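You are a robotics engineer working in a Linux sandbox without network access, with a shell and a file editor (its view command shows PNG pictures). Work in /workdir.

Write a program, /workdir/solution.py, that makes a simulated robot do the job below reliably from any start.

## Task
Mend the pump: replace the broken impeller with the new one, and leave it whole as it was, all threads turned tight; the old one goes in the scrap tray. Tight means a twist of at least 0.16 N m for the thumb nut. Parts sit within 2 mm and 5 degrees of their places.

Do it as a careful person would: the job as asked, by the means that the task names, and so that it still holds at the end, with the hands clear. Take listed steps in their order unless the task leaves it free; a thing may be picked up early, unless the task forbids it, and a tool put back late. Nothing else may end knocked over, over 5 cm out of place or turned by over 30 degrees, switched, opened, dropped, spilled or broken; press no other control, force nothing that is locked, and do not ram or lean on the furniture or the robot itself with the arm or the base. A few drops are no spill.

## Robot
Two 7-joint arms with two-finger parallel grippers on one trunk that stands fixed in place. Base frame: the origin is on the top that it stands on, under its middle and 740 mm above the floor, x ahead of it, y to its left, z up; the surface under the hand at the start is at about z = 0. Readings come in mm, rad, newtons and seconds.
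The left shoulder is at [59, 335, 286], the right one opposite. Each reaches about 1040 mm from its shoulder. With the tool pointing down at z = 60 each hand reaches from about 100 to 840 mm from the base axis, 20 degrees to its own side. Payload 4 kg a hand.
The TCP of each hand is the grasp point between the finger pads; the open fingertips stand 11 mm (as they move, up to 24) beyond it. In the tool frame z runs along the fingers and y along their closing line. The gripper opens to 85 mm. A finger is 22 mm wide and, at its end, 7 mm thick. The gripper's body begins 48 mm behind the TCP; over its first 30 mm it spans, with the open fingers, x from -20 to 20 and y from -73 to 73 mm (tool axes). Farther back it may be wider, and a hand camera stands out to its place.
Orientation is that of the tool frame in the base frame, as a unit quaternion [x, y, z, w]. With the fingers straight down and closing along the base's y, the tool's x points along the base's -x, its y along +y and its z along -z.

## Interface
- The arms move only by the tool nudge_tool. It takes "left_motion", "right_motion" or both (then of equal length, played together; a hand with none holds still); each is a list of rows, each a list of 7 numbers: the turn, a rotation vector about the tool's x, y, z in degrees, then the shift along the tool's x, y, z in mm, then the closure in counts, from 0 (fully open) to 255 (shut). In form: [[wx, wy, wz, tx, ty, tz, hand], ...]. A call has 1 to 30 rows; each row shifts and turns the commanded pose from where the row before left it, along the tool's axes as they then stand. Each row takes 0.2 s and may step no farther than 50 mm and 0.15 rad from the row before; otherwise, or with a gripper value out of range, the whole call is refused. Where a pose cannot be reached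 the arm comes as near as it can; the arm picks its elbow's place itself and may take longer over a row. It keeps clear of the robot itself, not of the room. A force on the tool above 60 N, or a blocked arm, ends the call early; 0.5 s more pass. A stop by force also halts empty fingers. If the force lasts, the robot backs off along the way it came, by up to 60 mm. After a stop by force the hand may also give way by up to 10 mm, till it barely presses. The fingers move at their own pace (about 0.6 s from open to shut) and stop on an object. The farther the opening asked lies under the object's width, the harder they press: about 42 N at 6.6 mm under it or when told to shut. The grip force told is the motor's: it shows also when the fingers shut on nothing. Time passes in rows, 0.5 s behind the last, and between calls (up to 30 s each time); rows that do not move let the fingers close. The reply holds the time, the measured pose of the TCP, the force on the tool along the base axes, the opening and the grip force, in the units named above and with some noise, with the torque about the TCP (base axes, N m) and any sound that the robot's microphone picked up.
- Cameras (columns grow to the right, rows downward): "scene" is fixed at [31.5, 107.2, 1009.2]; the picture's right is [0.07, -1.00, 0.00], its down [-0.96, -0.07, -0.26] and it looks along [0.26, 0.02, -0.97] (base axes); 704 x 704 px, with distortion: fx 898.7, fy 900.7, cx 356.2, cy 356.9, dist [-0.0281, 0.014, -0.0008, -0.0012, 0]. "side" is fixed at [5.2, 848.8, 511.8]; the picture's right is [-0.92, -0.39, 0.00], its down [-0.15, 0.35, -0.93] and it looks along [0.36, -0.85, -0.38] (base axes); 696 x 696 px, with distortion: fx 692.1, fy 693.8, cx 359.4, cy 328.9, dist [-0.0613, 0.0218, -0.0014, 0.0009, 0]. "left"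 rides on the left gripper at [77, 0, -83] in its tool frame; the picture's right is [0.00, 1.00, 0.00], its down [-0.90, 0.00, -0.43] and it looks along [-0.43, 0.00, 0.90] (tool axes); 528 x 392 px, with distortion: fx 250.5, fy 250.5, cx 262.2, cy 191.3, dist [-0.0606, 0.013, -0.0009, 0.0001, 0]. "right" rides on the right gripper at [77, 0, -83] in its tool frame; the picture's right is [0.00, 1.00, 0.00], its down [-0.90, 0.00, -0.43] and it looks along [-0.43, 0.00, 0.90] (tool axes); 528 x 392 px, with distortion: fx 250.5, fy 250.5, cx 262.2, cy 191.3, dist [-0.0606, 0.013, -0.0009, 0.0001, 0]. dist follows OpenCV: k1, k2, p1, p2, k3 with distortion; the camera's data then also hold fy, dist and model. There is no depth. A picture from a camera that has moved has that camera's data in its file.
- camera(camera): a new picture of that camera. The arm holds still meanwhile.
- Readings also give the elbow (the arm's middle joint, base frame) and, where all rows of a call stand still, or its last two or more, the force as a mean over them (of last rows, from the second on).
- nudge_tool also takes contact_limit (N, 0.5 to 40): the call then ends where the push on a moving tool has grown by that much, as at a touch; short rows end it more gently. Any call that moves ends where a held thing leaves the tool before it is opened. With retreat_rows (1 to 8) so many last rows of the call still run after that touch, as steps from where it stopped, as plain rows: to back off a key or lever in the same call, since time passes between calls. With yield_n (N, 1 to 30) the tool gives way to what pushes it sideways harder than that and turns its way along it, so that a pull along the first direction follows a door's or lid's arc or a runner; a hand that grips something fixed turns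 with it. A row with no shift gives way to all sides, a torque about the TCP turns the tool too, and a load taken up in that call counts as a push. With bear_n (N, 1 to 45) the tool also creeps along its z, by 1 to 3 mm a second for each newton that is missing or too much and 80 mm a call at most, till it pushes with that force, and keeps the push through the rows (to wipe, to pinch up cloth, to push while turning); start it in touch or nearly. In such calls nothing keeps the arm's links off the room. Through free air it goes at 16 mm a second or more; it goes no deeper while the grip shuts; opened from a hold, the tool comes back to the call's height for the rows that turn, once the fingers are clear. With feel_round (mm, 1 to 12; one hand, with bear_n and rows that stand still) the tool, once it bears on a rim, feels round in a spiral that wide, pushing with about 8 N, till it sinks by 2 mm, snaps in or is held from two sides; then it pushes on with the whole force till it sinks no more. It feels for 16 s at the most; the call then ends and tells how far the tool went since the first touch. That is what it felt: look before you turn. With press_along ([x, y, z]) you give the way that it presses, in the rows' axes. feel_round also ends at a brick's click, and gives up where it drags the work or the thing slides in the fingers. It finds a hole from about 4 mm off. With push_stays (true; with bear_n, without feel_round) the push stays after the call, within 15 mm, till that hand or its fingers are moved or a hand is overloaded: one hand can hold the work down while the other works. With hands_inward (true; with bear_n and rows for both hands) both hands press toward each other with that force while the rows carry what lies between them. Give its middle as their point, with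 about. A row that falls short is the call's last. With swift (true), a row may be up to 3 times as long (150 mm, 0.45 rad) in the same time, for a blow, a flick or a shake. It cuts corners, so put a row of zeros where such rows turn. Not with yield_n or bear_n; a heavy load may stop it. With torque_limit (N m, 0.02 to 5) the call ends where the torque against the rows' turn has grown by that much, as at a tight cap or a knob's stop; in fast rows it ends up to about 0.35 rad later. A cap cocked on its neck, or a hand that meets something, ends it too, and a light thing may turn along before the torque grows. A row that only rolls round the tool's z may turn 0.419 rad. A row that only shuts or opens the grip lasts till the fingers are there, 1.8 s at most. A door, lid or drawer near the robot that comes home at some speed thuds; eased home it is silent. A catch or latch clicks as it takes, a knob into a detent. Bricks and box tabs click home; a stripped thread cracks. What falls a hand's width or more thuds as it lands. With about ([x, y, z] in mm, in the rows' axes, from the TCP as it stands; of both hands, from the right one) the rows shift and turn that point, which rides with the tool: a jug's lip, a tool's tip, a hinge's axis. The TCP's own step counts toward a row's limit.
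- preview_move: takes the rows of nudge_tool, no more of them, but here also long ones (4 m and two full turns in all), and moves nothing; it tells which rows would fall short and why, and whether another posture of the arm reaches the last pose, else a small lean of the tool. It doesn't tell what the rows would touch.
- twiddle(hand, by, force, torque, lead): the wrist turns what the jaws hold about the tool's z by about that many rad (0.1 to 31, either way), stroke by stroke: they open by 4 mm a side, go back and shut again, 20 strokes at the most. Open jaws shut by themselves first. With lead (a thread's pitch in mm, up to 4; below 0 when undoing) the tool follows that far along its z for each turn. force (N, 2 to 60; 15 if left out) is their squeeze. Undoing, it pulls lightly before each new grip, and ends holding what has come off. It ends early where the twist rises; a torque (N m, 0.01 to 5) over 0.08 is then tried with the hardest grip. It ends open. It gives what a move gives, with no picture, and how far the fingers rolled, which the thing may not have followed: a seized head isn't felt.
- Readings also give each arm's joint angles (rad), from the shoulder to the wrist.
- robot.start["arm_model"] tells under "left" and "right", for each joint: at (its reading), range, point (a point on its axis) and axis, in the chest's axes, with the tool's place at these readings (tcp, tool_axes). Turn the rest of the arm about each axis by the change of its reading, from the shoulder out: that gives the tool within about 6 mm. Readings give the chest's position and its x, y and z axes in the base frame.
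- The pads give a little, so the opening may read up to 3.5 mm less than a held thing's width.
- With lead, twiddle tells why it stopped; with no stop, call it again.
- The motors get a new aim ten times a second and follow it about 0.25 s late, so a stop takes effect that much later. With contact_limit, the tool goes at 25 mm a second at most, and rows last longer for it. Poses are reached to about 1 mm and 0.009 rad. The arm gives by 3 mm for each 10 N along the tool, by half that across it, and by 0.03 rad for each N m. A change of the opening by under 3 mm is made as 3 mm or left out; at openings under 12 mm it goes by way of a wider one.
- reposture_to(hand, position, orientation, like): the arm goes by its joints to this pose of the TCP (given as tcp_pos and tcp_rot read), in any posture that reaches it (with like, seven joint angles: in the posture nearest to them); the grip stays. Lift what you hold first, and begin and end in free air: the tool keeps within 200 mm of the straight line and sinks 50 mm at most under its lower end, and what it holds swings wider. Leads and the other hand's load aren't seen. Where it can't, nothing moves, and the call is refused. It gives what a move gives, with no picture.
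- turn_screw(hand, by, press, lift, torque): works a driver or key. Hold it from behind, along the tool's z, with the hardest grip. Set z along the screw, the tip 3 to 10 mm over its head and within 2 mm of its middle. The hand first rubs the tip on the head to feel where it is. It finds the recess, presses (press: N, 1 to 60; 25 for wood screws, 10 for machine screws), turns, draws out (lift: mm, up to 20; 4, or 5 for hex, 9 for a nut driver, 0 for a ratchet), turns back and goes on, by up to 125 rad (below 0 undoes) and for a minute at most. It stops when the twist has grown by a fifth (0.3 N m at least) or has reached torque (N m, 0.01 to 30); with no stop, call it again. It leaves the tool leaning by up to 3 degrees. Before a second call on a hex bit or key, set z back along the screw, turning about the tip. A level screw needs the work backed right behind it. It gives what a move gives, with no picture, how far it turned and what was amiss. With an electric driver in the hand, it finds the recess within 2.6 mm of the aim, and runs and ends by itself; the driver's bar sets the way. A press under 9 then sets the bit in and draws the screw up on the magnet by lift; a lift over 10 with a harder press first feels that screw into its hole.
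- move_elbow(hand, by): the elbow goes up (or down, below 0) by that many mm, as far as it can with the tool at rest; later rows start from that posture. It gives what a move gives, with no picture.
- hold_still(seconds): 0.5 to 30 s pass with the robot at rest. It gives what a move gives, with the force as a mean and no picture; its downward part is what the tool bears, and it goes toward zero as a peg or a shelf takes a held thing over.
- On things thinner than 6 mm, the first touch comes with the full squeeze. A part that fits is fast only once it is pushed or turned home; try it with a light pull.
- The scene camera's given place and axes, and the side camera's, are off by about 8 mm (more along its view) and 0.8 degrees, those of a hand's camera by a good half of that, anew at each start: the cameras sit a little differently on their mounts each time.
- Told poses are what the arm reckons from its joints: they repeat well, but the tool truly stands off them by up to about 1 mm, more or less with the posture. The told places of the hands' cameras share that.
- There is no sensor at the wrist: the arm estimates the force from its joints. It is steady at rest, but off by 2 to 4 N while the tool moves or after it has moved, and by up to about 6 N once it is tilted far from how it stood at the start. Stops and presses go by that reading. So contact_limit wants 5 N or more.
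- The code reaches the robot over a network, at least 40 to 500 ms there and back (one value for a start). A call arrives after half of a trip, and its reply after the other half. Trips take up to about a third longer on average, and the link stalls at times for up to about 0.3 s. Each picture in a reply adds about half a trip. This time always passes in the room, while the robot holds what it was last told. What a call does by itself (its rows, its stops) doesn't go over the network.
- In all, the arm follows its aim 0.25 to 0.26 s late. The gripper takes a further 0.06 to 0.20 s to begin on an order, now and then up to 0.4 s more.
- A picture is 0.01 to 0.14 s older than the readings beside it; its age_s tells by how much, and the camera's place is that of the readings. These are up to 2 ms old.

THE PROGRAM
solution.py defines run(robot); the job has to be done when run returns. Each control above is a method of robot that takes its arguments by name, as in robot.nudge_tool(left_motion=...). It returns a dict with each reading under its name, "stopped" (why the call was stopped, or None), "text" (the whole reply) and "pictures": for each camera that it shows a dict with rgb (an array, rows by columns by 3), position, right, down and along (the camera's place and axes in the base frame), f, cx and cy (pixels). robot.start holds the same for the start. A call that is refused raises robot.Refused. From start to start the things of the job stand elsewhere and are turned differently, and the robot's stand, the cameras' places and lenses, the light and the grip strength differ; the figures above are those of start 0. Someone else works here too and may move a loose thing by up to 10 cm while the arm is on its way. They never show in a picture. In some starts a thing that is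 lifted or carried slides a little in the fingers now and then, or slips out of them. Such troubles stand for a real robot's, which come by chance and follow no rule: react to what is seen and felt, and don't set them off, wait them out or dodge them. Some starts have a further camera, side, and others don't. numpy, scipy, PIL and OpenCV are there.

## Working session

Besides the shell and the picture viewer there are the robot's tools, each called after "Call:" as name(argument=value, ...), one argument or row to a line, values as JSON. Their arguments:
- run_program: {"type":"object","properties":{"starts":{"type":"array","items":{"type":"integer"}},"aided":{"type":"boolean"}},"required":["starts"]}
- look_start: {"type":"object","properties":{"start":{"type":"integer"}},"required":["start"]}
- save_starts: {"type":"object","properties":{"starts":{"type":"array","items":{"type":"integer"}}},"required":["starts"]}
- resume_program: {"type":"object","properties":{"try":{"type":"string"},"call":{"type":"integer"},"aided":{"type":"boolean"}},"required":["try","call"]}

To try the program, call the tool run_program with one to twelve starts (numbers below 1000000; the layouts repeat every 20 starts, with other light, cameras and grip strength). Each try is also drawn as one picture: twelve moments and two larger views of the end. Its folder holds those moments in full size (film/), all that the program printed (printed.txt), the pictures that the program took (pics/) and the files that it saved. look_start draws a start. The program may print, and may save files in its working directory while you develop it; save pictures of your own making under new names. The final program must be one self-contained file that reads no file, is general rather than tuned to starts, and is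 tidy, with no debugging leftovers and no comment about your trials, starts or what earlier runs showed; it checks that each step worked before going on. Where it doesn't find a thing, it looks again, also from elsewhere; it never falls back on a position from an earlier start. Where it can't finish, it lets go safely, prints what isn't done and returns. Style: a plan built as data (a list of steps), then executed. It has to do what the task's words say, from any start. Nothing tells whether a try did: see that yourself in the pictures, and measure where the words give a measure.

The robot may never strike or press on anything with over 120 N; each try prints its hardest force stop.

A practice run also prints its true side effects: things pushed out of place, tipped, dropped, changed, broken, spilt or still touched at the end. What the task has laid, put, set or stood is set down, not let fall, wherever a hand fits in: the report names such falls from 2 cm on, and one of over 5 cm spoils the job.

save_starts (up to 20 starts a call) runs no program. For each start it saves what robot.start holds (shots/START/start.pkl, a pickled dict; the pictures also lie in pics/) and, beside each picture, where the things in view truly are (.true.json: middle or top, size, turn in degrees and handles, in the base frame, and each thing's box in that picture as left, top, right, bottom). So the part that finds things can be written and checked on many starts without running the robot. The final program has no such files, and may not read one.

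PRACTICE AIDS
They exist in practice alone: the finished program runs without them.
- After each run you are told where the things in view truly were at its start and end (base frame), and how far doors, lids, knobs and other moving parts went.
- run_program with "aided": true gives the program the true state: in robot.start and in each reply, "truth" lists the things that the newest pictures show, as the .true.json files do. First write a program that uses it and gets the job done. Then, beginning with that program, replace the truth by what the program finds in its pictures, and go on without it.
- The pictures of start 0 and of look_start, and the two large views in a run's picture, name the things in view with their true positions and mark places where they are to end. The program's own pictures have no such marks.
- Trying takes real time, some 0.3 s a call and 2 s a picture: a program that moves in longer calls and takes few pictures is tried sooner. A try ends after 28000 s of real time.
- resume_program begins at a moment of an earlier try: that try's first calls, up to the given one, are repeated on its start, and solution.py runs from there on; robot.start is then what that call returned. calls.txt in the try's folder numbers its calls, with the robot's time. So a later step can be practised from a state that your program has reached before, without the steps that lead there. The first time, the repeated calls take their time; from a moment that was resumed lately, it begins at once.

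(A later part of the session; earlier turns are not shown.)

Call:
run_program(
  starts=[296,297,298,299,300,301,302,303,304,305,306,307],
)

```text
start 296: the program ran to its end; ended at 1839 s after 836 calls; force stops 0; side effects: none; picture: runs/072_start296/film.png
truly, at the start (base frame, mm): pump motor middle [309.0, -59.0, 61.0], turned -84.0 degrees; new impeller middle [316.0, -232.0, 8.0], turned -31.0 degrees; coin trap middle [309.0, -59.0, 86.0], turned -84.0 degrees; pump housing middle [311.0, -75.0, 97.0], turned -84.0 degrees; clamp ring middle [308.0, -47.0, 116.0], turned -84.0 degrees; lock cap middle [309.0, -59.0, 94.0], turned -84.0 degrees; thumb nut middle [356.0, -80.0, 123.0], turned -84.0 degrees; thumb nut middle [304.0, -8.0, 123.0], turned -84.0 degrees; thumb nut middle [268.0, -88.0, 123.0], turned -84.0 degrees; broken impeller middle [309.0, -59.0, 79.0], turned -84.0 degrees; scrap tray top [147.0, 62.0, 4.0], turned -75.0 degrees; pump leaflet middle [589.0, 140.0, 133.0], turned -90.0 degrees; wheel stand middle [531.0, -410.0, 50.0], turned 0.0 degrees; prize wheel leaflet middle [675.0, -187.0, 133.0], turned 0.0 degrees; wheel disc middle [290.0, -395.0, 16.0], turned 14.0 degrees; pointer post middle [450.0, -530.0, 30.0], turned 0.0 degrees
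truly, at the end (base frame, mm): pump motor middle [310.0, -59.0, 61.0], turned -85.0 degrees; new impeller middle [310.0, -59.0, 79.0], turned -25.0 degrees; coin trap middle [310.0, -59.0, 86.0], turned -85.0 degrees; pump housing middle [312.0, -75.0, 96.0], turned -85.0 degrees; clamp ring middle [309.0, -47.0, 116.0], turned -85.0 degrees; lock cap middle [310.0, -59.0, 94.0], turned -70.0 degrees; thumb nut middle [356.0, -80.0, 123.0], turned 51.0 degrees; thumb nut middle [306.0, -8.0, 123.0], turned 94.0 degrees; thumb nut middle [268.0, -88.0, 123.0], turned 89.0 degrees; broken impeller middle [148.0, 61.0, 12.0], turned -136.0 degrees; scrap tray top [147.0, 62.0, 4.0], turned -75.0 degrees; scrap tray middle [147.0, 62.0, 11.0], turned -75.0 degrees; small tier middle [310.0, 195.0, 12.0], turned -90.0 degrees; fountain base middle [338.0, 490.0, 40.0], turned -90.0 degrees; switch knob middle [220.0, 215.0, 9.0], turned -20.0 degrees; crown middle [415.0, 190.0, 9.0], turned -90.0 degrees
Could not screw on thumb nut 2: thumb nut 2 has not run down
The pump is mended.

start 297: the program ran to its end; ended at 1849 s after 838 calls; force stops 0; side effects: none; picture: runs/072_start297/film.png
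truly, at the start (base frame, mm): pump motor middle [241.0, 4.0, 61.0], turned -72.0 degrees; new impeller middle [396.0, 156.0, 8.0], turned -25.0 degrees; pump housing middle [246.0, -12.0, 97.0], turned -72.0 degrees; clamp ring middle [237.0, 15.0, 116.0], turned -72.0 degrees; lock cap middle [241.0, 4.0, 94.0], turned -72.0 degrees; thumb nut middle [291.0, -6.0, 123.0], turned -72.0 degrees; thumb nut middle [225.0, 53.0, 123.0], turned -72.0 degrees; thumb nut middle [207.0, -34.0, 123.0], turned -72.0 degrees; broken impeller middle [241.0, 4.0, 79.0], turned -72.0 degrees; scrap tray top [182.0, 184.0, 4.0], turned -57.0 degrees; pump leaflet middle [589.0, 240.0, 133.0], turned -90.0 degrees; prize wheel leaflet middle [675.0, -87.0, 133.0], turned 0.0 degrees; crown middle [415.0, 290.0, 9.0], turned -90.0 degrees; small tier middle [310.0, 295.0, 12.0], turned -90.0 degrees; wheel stand middle [531.0, -310.0, 50.0], turned 0.0 degrees; wheel disc middle [290.0, -295.0, 16.0], turned 14.0 degrees
truly, at the end (base frame, mm): pump motor middle [241.0, 4.0, 61.0], turned -72.0 degrees; new impeller middle [242.0, 4.0, 79.0], turned -14.0 degrees; pump housing middle [247.0, -12.0, 96.0], turned -72.0 degrees; clamp ring middle [238.0, 15.0, 116.0], turned -72.0 degrees; lock cap middle [241.0, 4.0, 94.0], turned -87.0 degrees; thumb nut middle [291.0, -7.0, 123.0], turned 75.0 degrees; thumb nut middle [226.0, 53.0, 123.0], turned 174.0 degrees; thumb nut middle [207.0, -33.0, 123.0], turned 114.0 degrees; broken impeller middle [182.0, 184.0, 12.0], turned -90.0 degrees; scrap tray top [182.0, 184.0, 4.0], turned -57.0 degrees; scrap tray middle [182.0, 184.0, 11.0], turned -57.0 degrees; medium tier middle [253.0, 420.0, 13.0], turned -90.0 degrees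; wheel disc middle [290.0, -295.0, 16.0], turned 14.0 degrees; fountain base middle [338.0, 590.0, 40.0], turned -90.0 degrees; large tier middle [400.0, 410.0, 13.0], turned -90.0 degrees; switch knob middle [220.0, 315.0, 9.0], turned -20.0 degrees
The pump is mended.

start 298: the program ran to its end; ended at 1846 s after 855 calls; force stops 0; side effects: none; picture: runs/072_start298/film.png
truly, at the start (base frame, mm): pump motor middle [227.0, -100.0, 61.0], turned -63.0 degrees; new impeller middle [391.0, 120.0, 8.0], turned -86.0 degrees; pump housing middle [235.0, -115.0, 97.0], turned -63.0 degrees; clamp ring middle [222.0, -90.0, 116.0], turned -63.0 degrees; lock cap middle [227.0, -100.0, 94.0], turned -63.0 degrees; thumb nut middle [278.0, -103.0, 123.0], turned -63.0 degrees; thumb nut middle [204.0, -55.0, 123.0], turned -63.0 degrees; thumb nut middle [199.0, -143.0, 123.0], turned -63.0 degrees; broken impeller middle [227.0, -100.0, 79.0], turned -63.0 degrees; scrap tray top [262.0, 91.0, 4.0], turned -86.0 degrees; wheel stand middle [531.0, -410.0, 50.0], turned 0.0 degrees; pointer post middle [450.0, -530.0, 30.0], turned 0.0 degrees; pointer nut middle [580.0, -530.0, 10.0], turned 0.0 degrees; pump leaflet middle [589.0, 140.0, 133.0], turned -90.0 degrees; prize wedge middle [700.0, -475.0, 6.0], turned -92.0 degrees; prize wedge middle [700.0, -375.0, 6.0], turned -87.0 degrees
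truly, at the end (base frame, mm): pump motor middle [227.0, -101.0, 61.0], turned -62.0 degrees; new impeller middle [227.0, -101.0, 79.0], turned -63.0 degrees; pump housing middle [235.0, -115.0, 96.0], turned -62.0 degrees; clamp ring middle [239.0, -101.0, 116.0], turned 178.0 degrees; lock cap middle [227.0, -101.0, 94.0], turned -48.0 degrees; thumb nut middle [278.0, -103.0, 123.0], turned 101.0 degrees; thumb nut middle [203.0, -56.0, 123.0], turned 99.0 degrees; thumb nut middle [200.0, -144.0, 123.0], turned 102.0 degrees; broken impeller middle [262.0, 91.0, 12.0], turned -105.0 degrees; scrap tray top [262.0, 91.0, 4.0], turned -86.0 degrees; scrap tray middle [262.0, 91.0, 11.0], turned -86.0 degrees; small tier middle [310.0, 195.0, 12.0], turned -90.0 degrees; fountain base middle [338.0, 490.0, 40.0], turned -90.0 degrees; auger middle [230.0, 640.0, 79.0], turned -70.0 degrees; switch knob middle [220.0, 215.0, 9.0], turned -20.0 degrees; crown middle [415.0, 190.0, 9.0], turned -90.0 degrees
Could not take off the clamp ring: the fingers are empty
The pump is mended.

start 299: the program ran to its end; ended at 1783 s after 836 calls; force stops 0; side effects: none; picture: runs/072_start299/film.png
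truly, at the start (base frame, mm): pump motor middle [238.0, -91.0, 61.0], turned -87.0 degrees; new impeller middle [388.0, -56.0, 8.0], turned 111.0 degrees; pump housing middle [239.0, -107.0, 97.0], turned -87.0 degrees; clamp ring middle [237.0, -79.0, 116.0], turned -87.0 degrees; lock cap middle [238.0, -91.0, 94.0], turned -87.0 degrees; thumb nut middle [283.0, -114.0, 123.0], turned -87.0 degrees; thumb nut middle [235.0, -40.0, 123.0], turned -87.0 degrees; thumb nut middle [195.0, -119.0, 123.0], turned -87.0 degrees; broken impeller middle [238.0, -91.0, 79.0], turned -87.0 degrees; scrap tray top [257.0, 62.0, 4.0], turned -96.0 degrees; pump leaflet middle [589.0, 140.0, 133.0], turned -90.0 degrees; pointer post middle [450.0, -530.0, 30.0], turned 0.0 degrees; wheel stand middle [531.0, -410.0, 50.0], turned 0.0 degrees; pointer nut middle [580.0, -530.0, 10.0], turned 0.0 degrees; prize wedge middle [700.0, -475.0, 6.0], turned -92.0 degrees; pointer middle [325.0, -530.0, 5.0], turned 6.0 degrees
truly, at the end (base frame, mm): pump motor middle [238.0, -91.0, 61.0], turned -86.0 degrees; new impeller middle [238.0, -91.0, 79.0], turned 94.0 degrees; pump housing middle [239.0, -107.0, 96.0], turned -86.0 degrees; clamp ring middle [238.0, -80.0, 116.0], turned -86.0 degrees; lock cap middle [238.0, -91.0, 94.0], turned -86.0 degrees; thumb nut middle [284.0, -113.0, 123.0], turned 75.0 degrees; thumb nut middle [235.0, -40.0, 123.0], turned 85.0 degrees; thumb nut middle [196.0, -120.0, 123.0], turned 96.0 degrees; broken impeller middle [256.0, 61.0, 12.0], turned -105.0 degrees; scrap tray top [257.0, 62.0, 4.0], turned -96.0 degrees; scrap tray middle [257.0, 62.0, 11.0], turned -96.0 degrees; small tier middle [310.0, 195.0, 12.0], turned -90.0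 degrees; fountain base middle [338.0, 490.0, 40.0], turned -90.0 degrees; auger middle [230.0, 640.0, 79.0], turned -70.0 degrees; switch knob middle [220.0, 215.0, 9.0], turned -20.0 degrees; crown middle [415.0, 190.0, 9.0], turned -90.0 degrees
The pump is mended.

start 300: the program ran to its end; ended at 1716 s after 829 calls; force stops 0; side effects: none; picture: runs/072_start300/film.png
truly, at the start (base frame, mm): pump motor middle [275.0, 33.0, 61.0], turned -75.0 degrees; new impeller middle [408.0, -134.0, 8.0], turned -175.0 degrees; pump housing middle [279.0, 17.0, 97.0], turned -75.0 degrees; clamp ring middle [272.0, 45.0, 116.0], turned -75.0 degrees; lock cap middle [275.0, 33.0, 94.0], turned -75.0 degrees; thumb nut middle [324.0, 20.0, 123.0], turned -75.0 degrees; thumb nut middle [262.0, 83.0, 123.0], turned -75.0 degrees; thumb nut middle [239.0, -2.0, 123.0], turned -75.0 degrees; broken impeller middle [275.0, 33.0, 79.0], turned -75.0 degrees; scrap tray top [285.0, 196.0, 4.0], turned -89.0 degrees; prize wheel leaflet middle [675.0, -86.0, 133.0], turned 0.0 degrees; pump leaflet middle [589.0, 240.0, 133.0], turned -90.0 degrees; wheel stand middle [531.0, -310.0, 50.0], turned 0.0 degrees; wheel disc middle [290.0, -295.0, 16.0], turned 14.0 degrees; crown middle [415.0, 290.0, 9.0], turned -90.0 degrees; large tier middle [400.0, 410.0, 13.0], turned -90.0 degrees
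truly, at the end (base frame, mm): pump motor middle [275.0, 33.0, 61.0], turned -75.0 degrees; new impeller middle [275.0, 33.0, 79.0], turned 106.0 degrees; pump housing middle [279.0, 17.0, 96.0], turned -75.0 degrees; clamp ring middle [272.0, 44.0, 116.0], turned -75.0 degrees; lock cap middle [275.0, 33.0, 94.0], turned -74.0 degrees; thumb nut middle [324.0, 20.0, 123.0], turned 70.0 degrees; thumb nut middle [262.0, 83.0, 123.0], turned 108.0 degrees; thumb nut middle [239.0, -3.0, 123.0], turned 100.0 degrees; broken impeller middle [285.0, 196.0, 12.0], turned -105.0 degrees; scrap tray top [285.0, 196.0, 4.0], turned -89.0 degrees; scrap tray middle [285.0, 196.0, 11.0], turned -89.0 degrees; medium tier middle [253.0, 420.0, 13.0], turned -90.0 degrees; wheel disc middle [290.0, -295.0, 16.0], turned 14.0 degrees; large tier middle [400.0, 410.0, 13.0], turned -90.0 degrees; switch knob middle [220.0, 315.0, 9.0], turned -20.0 degrees; fountain base middle [337.0, 590.0, 40.0], turned -90.0 degrees
The pump is mended.

start 301: the program ran to its end; ended at 2100 s after 916 calls; force stops 0; side effects: none; picture: runs/072_start301/film.png
truly, at the start (base frame, mm): pump motor middle [321.0, -49.0, 61.0], turned -98.0 degrees; new impeller middle [123.0, -39.0, 8.0], turned 101.0 degrees; coin trap middle [321.0, -49.0, 86.0], turned -98.0 degrees; pump housing middle [318.0, -65.0, 97.0], turned -98.0 degrees; clamp ring middle [322.0, -38.0, 116.0], turned -98.0 degrees; lock cap middle [321.0, -49.0, 94.0], turned -98.0 degrees; thumb nut middle [361.0, -80.0, 123.0], turned -98.0 degrees; thumb nut middle [328.0, 2.0, 123.0], turned -98.0 degrees; thumb nut middle [273.0, -68.0, 123.0], turned -98.0 degrees; broken impeller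 middle [321.0, -49.0, 79.0], turned -98.0 degrees; scrap tray top [112.0, 148.0, 4.0], turned -101.0 degrees; wheel stand middle [531.0, -310.0, 50.0], turned 0.0 degrees; wheel disc middle [290.0, -295.0, 16.0], turned 14.0 degrees; prize wheel leaflet middle [675.0, -86.0, 133.0], turned 0.0 degrees; pointer post middle [450.0, -430.0, 30.0], turned 0.0 degrees; pump leaflet middle [589.0, 240.0, 133.0], turned -90.0 degrees
truly, at the end (base frame, mm): pump motor middle [322.0, -48.0, 61.0], turned -99.0 degrees; new impeller middle [322.0, -48.0, 79.0], turned 141.0 degrees; coin trap middle [322.0, -48.0, 86.0], turned -99.0 degrees; pump housing middle [319.0, -64.0, 96.0], turned -99.0 degrees; clamp ring middle [324.0, -37.0, 116.0], turned -99.0 degrees; lock cap middle [322.0, -48.0, 94.0], turned 144.0 degrees; thumb nut middle [361.0, -80.0, 123.0], turned 59.0 degrees; thumb nut middle [330.0, 2.0, 123.0], turned 73.0 degrees; thumb nut middle [274.0, -67.0, 123.0], turned 89.0 degrees; broken impeller middle [111.0, 149.0, 12.0], turned -105.0 degrees; scrap tray top [112.0, 148.0, 4.0], turned -101.0 degrees; scrap tray middle [112.0, 148.0, 11.0], turned -101.0 degrees; medium tier middle [253.0, 420.0, 13.0], turned -90.0 degrees; wheel disc middle [290.0, -295.0, 16.0], turned 14.0 degrees; large tier middle [400.0, 410.0, 13.0], turned -90.0 degrees; fountain base middle [337.0, 590.0, 40.0], turned -90.0 degrees
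Could not take off the lock cap: the fingers are empty
The pump is mended.

start 302: the program ran to its end; ended at 1896 s after 844 calls; force stops 0; side effects: none; picture: runs/072_start302/film.png
truly, at the start (base frame, mm): pump motor middle [330.0, 22.0, 61.0], turned -101.0 degrees; new impeller middle [136.0, -58.0, 8.0], turned 5.0 degrees; coin trap middle [330.0, 22.0, 86.0], turned -101.0 degrees; pump housing middle [327.0, 6.0, 97.0], turned -101.0 degrees; clamp ring middle [332.0, 34.0, 116.0], turned -101.0 degrees; lock cap middle [330.0, 22.0, 94.0], turned -101.0 degrees; thumb nut middle [369.0, -11.0, 123.0], turned -101.0 degrees; thumb nut middle [340.0, 73.0, 123.0], turned -101.0 degrees; thumb nut middle [282.0, 6.0, 123.0], turned -101.0 degrees; broken impeller middle [330.0, 22.0, 79.0], turned -101.0 degrees; scrap tray top [155.0, 62.0, 4.0], turned 11.0 degrees; pump leaflet middle [589.0, 240.0, 133.0], turned -90.0 degrees; small tier middle [310.0, 295.0, 12.0], turned -90.0 degrees; crown middle [415.0, 290.0, 9.0], turned -90.0 degrees; switch knob middle [220.0, 315.0, 9.0], turned -20.0 degrees; scrap tray middle [155.0, 62.0, 11.0], turned 11.0 degrees
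truly, at the end (base frame, mm): pump motor middle [328.0, 20.0, 61.0], turned -103.0 degrees; new impeller middle [328.0, 20.0, 79.0], turned 18.0 degrees; coin trap middle [328.0, 20.0, 86.0], turned -103.0 degrees; pump housing middle [325.0, 4.0, 96.0], turned -103.0 degrees; clamp ring middle [330.0, 31.0, 116.0], turned -103.0 degrees; lock cap middle [328.0, 20.0, 94.0], turned -102.0 degrees; thumb nut middle [366.0, -14.0, 123.0], turned 28.0 degrees; thumb nut middle [340.0, 70.0, 123.0], turned 57.0 degrees; thumb nut middle [280.0, 5.0, 123.0], turned 65.0 degrees; broken impeller middle [156.0, 61.0, 12.0], turned -180.0 degrees; scrap tray top [156.0, 62.0, 4.0], turned 11.0 degrees; scrap tray middle [156.0, 62.0, 11.0], turned 11.0 degrees; medium tier middle [253.0, 420.0, 13.0], turned -90.0 degrees; wheel disc middle [290.0, -295.0, 16.0], turned 14.0 degrees; fountain base middle [338.0, 590.0, 40.0], turned -90.0 degrees; large tier middle [400.0, 410.0, 13.0], turned -90.0 degrees
Could not put on the housing: the fingers are empty
The pump is mended.

start 303: the program ran to its end; ended at 1796 s after 841 calls; force stops 0; side effects: none; picture: runs/072_start303/film.png
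truly, at the start (base frame, mm): pump motor middle [274.0, -107.0, 61.0], turned -84.0 degrees; new impeller middle [424.0, -211.0, 8.0], turned 3.0 degrees; coin trap middle [274.0, -107.0, 86.0], turned -84.0 degrees; pump housing middle [276.0, -123.0, 97.0], turned -84.0 degrees; clamp ring middle [273.0, -95.0, 116.0], turned -84.0 degrees; lock cap middle [274.0, -107.0, 94.0], turned -84.0 degrees; thumb nut middle [321.0, -128.0, 123.0], turned -84.0 degrees; thumb nut middle [269.0, -56.0, 123.0], turned -84.0 degrees; thumb nut middle [233.0, -136.0, 123.0], turned -84.0 degrees; broken impeller middle [274.0, -107.0, 79.0], turned -84.0 degrees; scrap tray top [227.0, 66.0, 4.0], turned -83.0 degrees; pump leaflet middle [589.0, 140.0, 133.0], turned -90.0 degrees; wheel disc middle [290.0, -395.0, 16.0], turned 14.0 degrees; wheel stand middle [531.0, -410.0, 50.0], turned 0.0 degrees; crown middle [415.0, 190.0, 9.0], turned -90.0 degrees; pointer post middle [450.0, -530.0, 30.0], turned 0.0 degrees
truly, at the end (base frame, mm): pump motor middle [275.0, -106.0, 61.0], turned -84.0 degrees; new impeller middle [275.0, -105.0, 79.0], turned 37.0 degrees; pump housing middle [277.0, -122.0, 96.0], turned -83.0 degrees; clamp ring middle [273.0, -94.0, 116.0], turned -84.0 degrees; lock cap middle [275.0, -106.0, 94.0], turned -84.0 degrees; thumb nut middle [321.0, -126.0, 123.0], turned 74.0 degrees; thumb nut middle [269.0, -55.0, 123.0], turned 98.0 degrees; thumb nut middle [234.0, -136.0, 123.0], turned 87.0 degrees; broken impeller middle [226.0, 66.0, 12.0], turned -105.0 degrees; scrap tray top [227.0, 66.0, 4.0], turned -83.0 degrees; scrap tray middle [227.0, 66.0, 11.0], turned -83.0 degrees; small tier middle [310.0, 195.0, 12.0], turned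 -90.0 degrees; fountain base middle [338.0, 490.0, 40.0], turned -90.0 degrees; switch knob middle [220.0, 215.0, 9.0], turned -20.0 degrees; crown middle [415.0, 190.0, 9.0], turned -90.0 degrees; medium tier middle [253.0, 320.0, 13.0], turned -90.0 degrees
The pump is mended.

start 304: the program ran to its end; ended at 2114 s after 896 calls; force stops 0; side effects: none; picture: runs/072_start304/film.png
truly, at the start (base frame, mm): pump motor middle [202.0, -82.0, 61.0], turned -121.0 degrees; new impeller middle [361.0, -227.0, 8.0], turned -19.0 degrees; pump housing middle [193.0, -96.0, 97.0], turned -121.0 degrees; clamp ring middle [208.0, -72.0, 116.0], turned -121.0 degrees; lock cap middle [202.0, -82.0, 94.0], turned -121.0 degrees; thumb nut middle [226.0, -127.0, 123.0], turned -121.0 degrees; thumb nut middle [228.0, -39.0, 123.0], turned -121.0 degrees; thumb nut middle [151.0, -81.0, 123.0], turned -121.0 degrees; broken impeller middle [202.0, -82.0, 79.0], turned -121.0 degrees; scrap tray top [191.0, 122.0, 4.0], turned -85.0 degrees; pump leaflet middle [589.0, 140.0, 133.0], turned -90.0 degrees; crown middle [415.0, 190.0, 9.0], turned -90.0 degrees; wheel stand middle [531.0, -410.0, 50.0], turned 0.0 degrees; wheel disc middle [290.0, -395.0, 16.0], turned 14.0 degrees; pointer post middle [450.0, -530.0, 30.0], turned 0.0 degrees; prize wheel leaflet middle [675.0, -187.0, 133.0], turned 0.0 degrees
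truly, at the end (base frame, mm): pump motor middle [200.0, -79.0, 61.0], turned -121.0 degrees; new impeller middle [200.0, -80.0, 79.0], turned -1.0 degrees; pump housing middle [191.0, -93.0, 96.0], turned -121.0 degrees; clamp ring middle [206.0, -70.0, 116.0], turned -121.0 degrees; lock cap middle [200.0, -79.0, 94.0], turned -136.0 degrees; thumb nut middle [224.0, -124.0, 123.0], turned 16.0 degrees; thumb nut middle [226.0, -36.0, 123.0], turned 62.0 degrees; thumb nut middle [149.0, -78.0, 123.0], turned 44.0 degrees; broken impeller middle [190.0, 123.0, 12.0], turned -90.0 degrees; scrap tray top [191.0, 122.0, 4.0], turned -85.0 degrees; scrap tray middle [191.0, 122.0, 11.0], turned -85.0 degrees; small tier middle [310.0, 195.0, 12.0], turned -90.0 degrees; fountain base middle [338.0, 490.0, 40.0], turned -90.0 degrees; switch knob middle [220.0, 215.0, 9.0], turned -20.0 degrees; crown middle [415.0, 190.0, 9.0], turned -90.0 degrees; medium tier middle [253.0, 320.0, 13.0], turned -90.0 degrees
Could not unscrew thumb nut 1: something is under the thumb nut 1
Could not put on the clamp ring: the fingers are empty
The pump is mended.

start 305: the program ran to its end; ended at 1819 s after 872 calls; force stops 0; side effects: none; picture: runs/072_start305/film.png
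truly, at the start (base frame, mm): pump motor middle [205.0, -52.0, 61.0], turned -125.0 degrees; new impeller middle [364.0, 153.0, 8.0], turned 129.0 degrees; pump housing middle [195.0, -66.0, 97.0], turned -125.0 degrees; clamp ring middle [211.0, -43.0, 116.0], turned -125.0 degrees; lock cap middle [205.0, -52.0, 94.0], turned -125.0 degrees; thumb nut middle [226.0, -99.0, 123.0], turned -125.0 degrees; thumb nut middle [234.0, -11.0, 123.0], turned -125.0 degrees; thumb nut middle [154.0, -47.0, 123.0], turned -125.0 degrees; broken impeller middle [205.0, -52.0, 79.0], turned -125.0 degrees; scrap tray top [242.0, 147.0, 4.0], turned -17.0 degrees; pointer post middle [450.0, -430.0, 30.0], turned 0.0 degrees; pump leaflet middle [589.0, 240.0, 133.0], turned -90.0 degrees; wheel stand middle [531.0, -310.0, 50.0], turned 0.0 degrees; pointer nut middle [580.0, -430.0, 10.0], turned 0.0 degrees; pointer middle [325.0, -430.0, 5.0], turned 6.0 degrees; crown middle [415.0, 290.0, 9.0], turned -90.0 degrees
truly, at the end (base frame, mm): pump motor middle [208.0, -51.0, 61.0], turned -125.0 degrees; new impeller middle [208.0, -50.0, 79.0], turned 115.0 degrees; pump housing middle [198.0, -63.0, 96.0], turned -124.0 degrees; clamp ring middle [214.0, -40.0, 116.0], turned -124.0 degrees; lock cap middle [208.0, -51.0, 94.0], turned -125.0 degrees; thumb nut middle [230.0, -97.0, 123.0], turned 81.0 degrees; thumb nut middle [237.0, -9.0, 123.0], turned 38.0 degrees; thumb nut middle [157.0, -46.0, 123.0], turned 49.0 degrees; broken impeller middle [242.0, 148.0, 12.0], turned -74.0 degrees; scrap tray top [242.0, 147.0, 4.0], turned -17.0 degrees; scrap tray middle [242.0, 147.0, 11.0], turned -17.0 degrees; medium tier middle [253.0, 420.0, 13.0], turned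 -90.0 degrees; wheel disc middle [290.0, -295.0, 16.0], turned 14.0 degrees; large tier middle [400.0, 410.0, 13.0], turned -90.0 degrees; fountain base middle [338.0, 590.0, 40.0], turned -90.0 degrees; switch knob middle [220.0, 315.0, 9.0], turned -20.0 degrees
Could not take off the clamp ring: the clamp ring sticks on the pump
Could not take off the housing: the fingers are empty
The pump is mended.

start 306: the program ran to its end; ended at 2026 s after 819 calls; force stops 0; side effects: none; picture: runs/072_start306/film.png
truly, at the start (base frame, mm): pump motor middle [171.0, -6.0, 61.0], turned -120.0 degrees; new impeller middle [312.0, -222.0, 8.0], turned 69.0 degrees; pump housing middle [162.0, -20.0, 97.0], turned -120.0 degrees; clamp ring middle [176.0, 4.0, 116.0], turned -120.0 degrees; lock cap middle [171.0, -6.0, 94.0], turned -120.0 degrees; thumb nut middle [196.0, -50.0, 123.0], turned -120.0 degrees; thumb nut middle [196.0, 38.0, 123.0], turned -120.0 degrees; thumb nut middle [120.0, -6.0, 123.0], turned -120.0 degrees; broken impeller middle [171.0, -6.0, 79.0], turned -120.0 degrees; scrap tray top [351.0, 55.0, 4.0], turned 81.0 degrees; pump leaflet middle [589.0, 140.0, 133.0], turned -90.0 degrees; crown middle [415.0, 190.0, 9.0], turned -90.0 degrees; scrap tray middle [351.0, 55.0, 11.0], turned 81.0 degrees; small tier middle [310.0, 195.0, 12.0], turned -90.0 degrees; large tier middle [400.0, 310.0, 13.0], turned -90.0 degrees; prize wheel leaflet middle [675.0, -187.0, 133.0], turned 0.0 degrees
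truly, at the end (base frame, mm): pump motor middle [170.0, -2.0, 61.0], turned -119.0 degrees; new impeller middle [170.0, -3.0, 79.0], turned 121.0 degrees; pump housing middle [163.0, -17.0, 96.0], turned -117.0 degrees; clamp ring middle [175.0, 8.0, 116.0], turned -119.0 degrees; lock cap middle [170.0, -2.0, 94.0], turned -102.0 degrees; thumb nut middle [197.0, -46.0, 123.0], turned 24.0 degrees; thumb nut middle [194.0, 43.0, 123.0], turned 52.0 degrees; thumb nut middle [119.0, -4.0, 123.0], turned 41.0 degrees; broken impeller middle [351.0, 57.0, 12.0], turned -120.0 degrees; scrap tray top [351.0, 55.0, 4.0], turned 81.0 degrees; scrap tray middle [351.0, 55.0, 11.0], turned 81.0 degrees; small tier middle [310.0, 195.0, 12.0], turned -90.0 degrees; fountain base middle [338.0, 490.0, 40.0], turned -90.0 degrees; switch knob middle [220.0, 215.0, 9.0], turned -20.0 degrees; auger middle [230.0, 640.0, 79.0], turned -70.0 degrees; crown middle [415.0, 190.0, 9.0], turned -90.0 degrees
The pump is mended.

start 307: the program ran to its end; ended at 1750 s after 826 calls; force stops 0; side effects: none; picture: runs/072_start307/film.png
truly, at the start (base frame, mm): pump motor middle [187.0, -55.0, 61.0], turned -85.0 degrees; new impeller middle [264.0, -204.0, 8.0], turned 101.0 degrees; pump housing middle [189.0, -72.0, 97.0], turned -85.0 degrees; clamp ring middle [186.0, -44.0, 116.0], turned -85.0 degrees; lock cap middle [187.0, -55.0, 94.0], turned -85.0 degrees; thumb nut middle [234.0, -77.0, 123.0], turned -85.0 degrees; thumb nut middle [183.0, -5.0, 123.0], turned -85.0 degrees; thumb nut middle [146.0, -85.0, 123.0], turned -85.0 degrees; broken impeller middle [187.0, -55.0, 79.0], turned -85.0 degrees; scrap tray top [345.0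, 28.0, 4.0], turned -90.0 degrees; pump leaflet middle [589.0, 140.0, 133.0], turned -90.0 degrees; crown middle [415.0, 190.0, 9.0], turned -90.0 degrees; scrap tray middle [345.0, 28.0, 11.0], turned -90.0 degrees; small tier middle [310.0, 195.0, 12.0], turned -90.0 degrees; wheel disc middle [290.0, -395.0, 16.0], turned 14.0 degrees; large tier middle [400.0, 310.0, 13.0], turned -90.0 degrees
truly, at the end (base frame, mm): pump motor middle [187.0, -54.0, 61.0], turned -85.0 degrees; new impeller middle [188.0, -54.0, 79.0], turned 95.0 degrees; pump housing middle [189.0, -70.0, 96.0], turned -84.0 degrees; clamp ring middle [186.0, -42.0, 116.0], turned -84.0 degrees; lock cap middle [187.0, -54.0, 94.0], turned -85.0 degrees; thumb nut middle [234.0, -75.0, 123.0], turned 65.0 degrees; thumb nut middle [183.0, -3.0, 123.0], turned 93.0 degrees; thumb nut middle [146.0, -84.0, 123.0], turned 83.0 degrees; broken impeller middle [344.0, 29.0, 12.0], turned -120.0 degrees; scrap tray top [345.0, 29.0, 4.0], turned -90.0 degrees; scrap tray middle [345.0, 29.0, 11.0], turned -90.0 degrees; small tier middle [310.0, 195.0, 12.0], turned -90.0 degrees; fountain base middle [337.0, 490.0, 40.0], turned -90.0 degrees; switch knob middle [220.0, 215.0, 9.0], turned -20.0 degrees; crown middle [415.0, 190.0, 9.0], turned -90.0 degrees; medium tier middle [253.0, 320.0, 13.0], turned -90.0 degrees
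The pump is mended.
```

View /workdir/runs/072_start298/film.png

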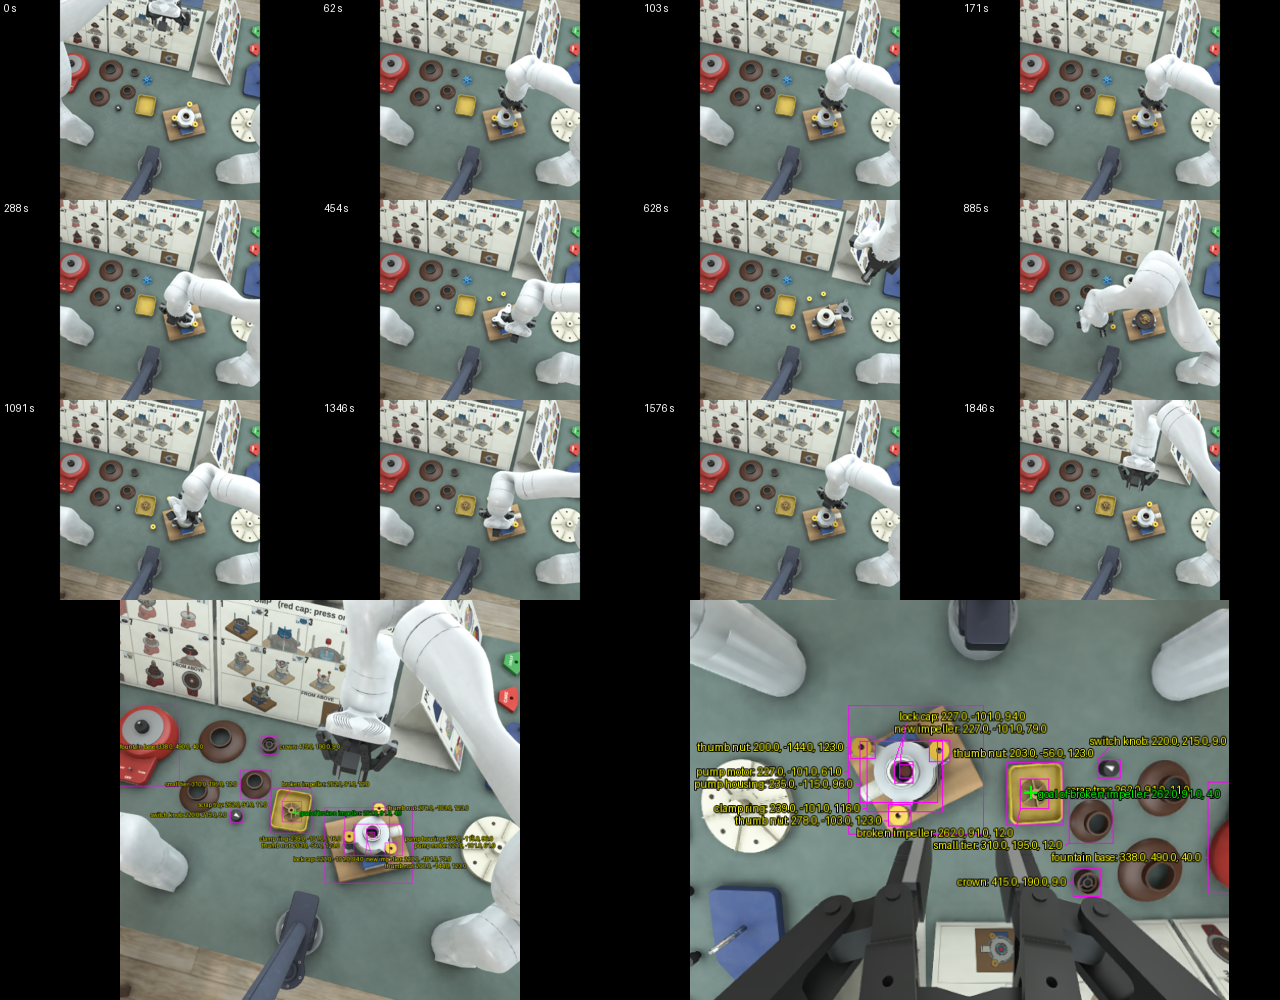

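```bash
cd /workdir && wc -l src/*.py && cat src/a_head.py && cat src/i_plan.py
```

```text
   85 src/a_head.py
   76 src/b_shapes.py
  125 src/c_view.py
  226 src/d_fit.py
  162 src/e_arm.py
   76 src/f_room.py
  368 src/g_job.py
  555 src/h_hands.py
   48 src/i_plan.py
 1721 total
"""Mend the pump: strip it, scrap the broken impeller, fit the new one, rebuild and tighten it.

The right arm does the work. Things are found and measured by fitting their outlines to the
pictures of its hand camera. Lengths are in mm and angles in degrees unless said otherwise.
"""
from contextlib import suppress
from copy import copy
from dataclasses import dataclass, field
from itertools import chain, islice, product

import cv2
import numpy as np
from scipy import ndimage
from scipy.spatial.transform import Rotation


class Trouble(Exception):
    """A step did not work."""


# ---------------------------------------------------------------- geometry

def rot(axis, degrees):
    return Rotation.from_euler(axis, degrees, degrees=True).as_matrix()


def wrap(angle, period=360.0):
    return (angle + period / 2) % period - period / 2


def ramp(value, low, high):
    return np.clip((value - low) / (high - low), 0.0, 1.0)


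class Pose:
    """A position and a set of axes."""

    def __init__(self, pos=(0, 0, 0), axes=None, yaw=0.0):
        self.pos = np.array(pos, float)
        self.axes = rot('z', yaw) if axes is None else np.array(axes, float)

    def __call__(self, points):
        return np.asarray(points, float) @ self.axes.T + self.pos

    def __mul__(self, other):
        return Pose(self(other.pos), self.axes @ other.axes)

    def inverse(self):
        return Pose(-self.axes.T @ self.pos, self.axes.T)

    def nudged(self, shift=(0, 0, 0), turn=(0, 0, 0)):
        """Shifted along, and turned about, the outer frame's axes."""
        turned = Rotation.from_rotvec(turn, degrees=True).as_matrix() @ self.axes
        return Pose(self.pos + shift, turned)

    @property
    def xy(self):
        return self.pos[:2]

    @property
    def yaw(self):
        return np.degrees(np.arctan2(self.axes[1, 0], self.axes[0, 0]))


def circle(radius, z, at=(0, 0), count=36):
    angles = np.linspace(0, 2 * np.pi, count, endpoint=False)
    return np.c_[at[0] + radius * np.cos(angles), at[1] + radius * np.sin(angles), np.full(count, z)]


def cylinder(radius, low, high, at=(0, 0)):
    return np.r_[circle(radius, low, at), circle(radius, high, at)]


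def prism(corners, low, high):
    return np.array([[x, y, z] for z in (low, high) for x, y in corners], float)


def box(xs, ys, zs):
    return prism([(x, y) for x in xs for y in ys], *zs)


def around(points, angles):
    return [points @ rot('z', angle).T for angle in angles]


# ---------------------------------------------------------------- the plan

PLAN = [
    ('move the arms to where they work', Job.get_ready),
    ('find the pump, the tray and the new impeller', Job.survey),
    ('make room round the pump', Job.make_room),
    *[(f'unscrew {nut.name}', Job.unscrew, nut) for nut in NUTS],
    *[(f'take off the {part.name}', Job.take_off, part) for part in STACK],
    ('put the broken impeller in the scrap tray', Job.scrap, OLD_IMPELLER),
    *[(f'put on the {part.name}', Job.put_on, part) for part in [NEW_IMPELLER, *reversed(STACK)]],
    *[(f'screw on {nut.name}', Job.screw_on, nut) for nut in reversed(NUTS)],
    *[(f'tighten {nut.name}', Job.tighten, nut) for nut in NUTS],
    *[(f'tighten {nut.name} once more', Job.tighten, nut) for nut in NUTS],
    ('slide the pump back to where it stood', Job.put_back),
    *[(f'see that {nut.name} sits in its place', Job.check_seat, nut) for nut in NUTS],
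    ('see that the broken impeller is in the tray', Job.check_scrap, OLD_IMPELLER),
    ('take the hand away', Job.stand_clear),
]


def attempt(robot, words, action, *things):
    try:
        action(*things)
    except (Trouble, robot.Refused) as trouble:
        print(f'Could not {words}: {trouble}')
        return False
    return True


def carry_out(job, words, action, *things):
    """Try a step a few times, getting the hand free after each failure."""
    for _ in range(4):
        if attempt(job.robot, words, action, job, *things):
            return True
        any(attempt(job.robot, 'put things right', job.recover, *things) for _ in range(3))
        if (job.held or job.arm is job.left) and not attempt(job.robot, 'free the hands', job.free_hands):
            break
    return False


def run(robot):
    job = Job(robot)
    for number, step in enumerate(PLAN):
        if not carry_out(job, *step):
            attempt(robot, 'let go', job.give_up)
            print('Not done:', '; '.join(words for words, *_ in PLAN[number:]))
            return
    print('The pump is mended.')
```

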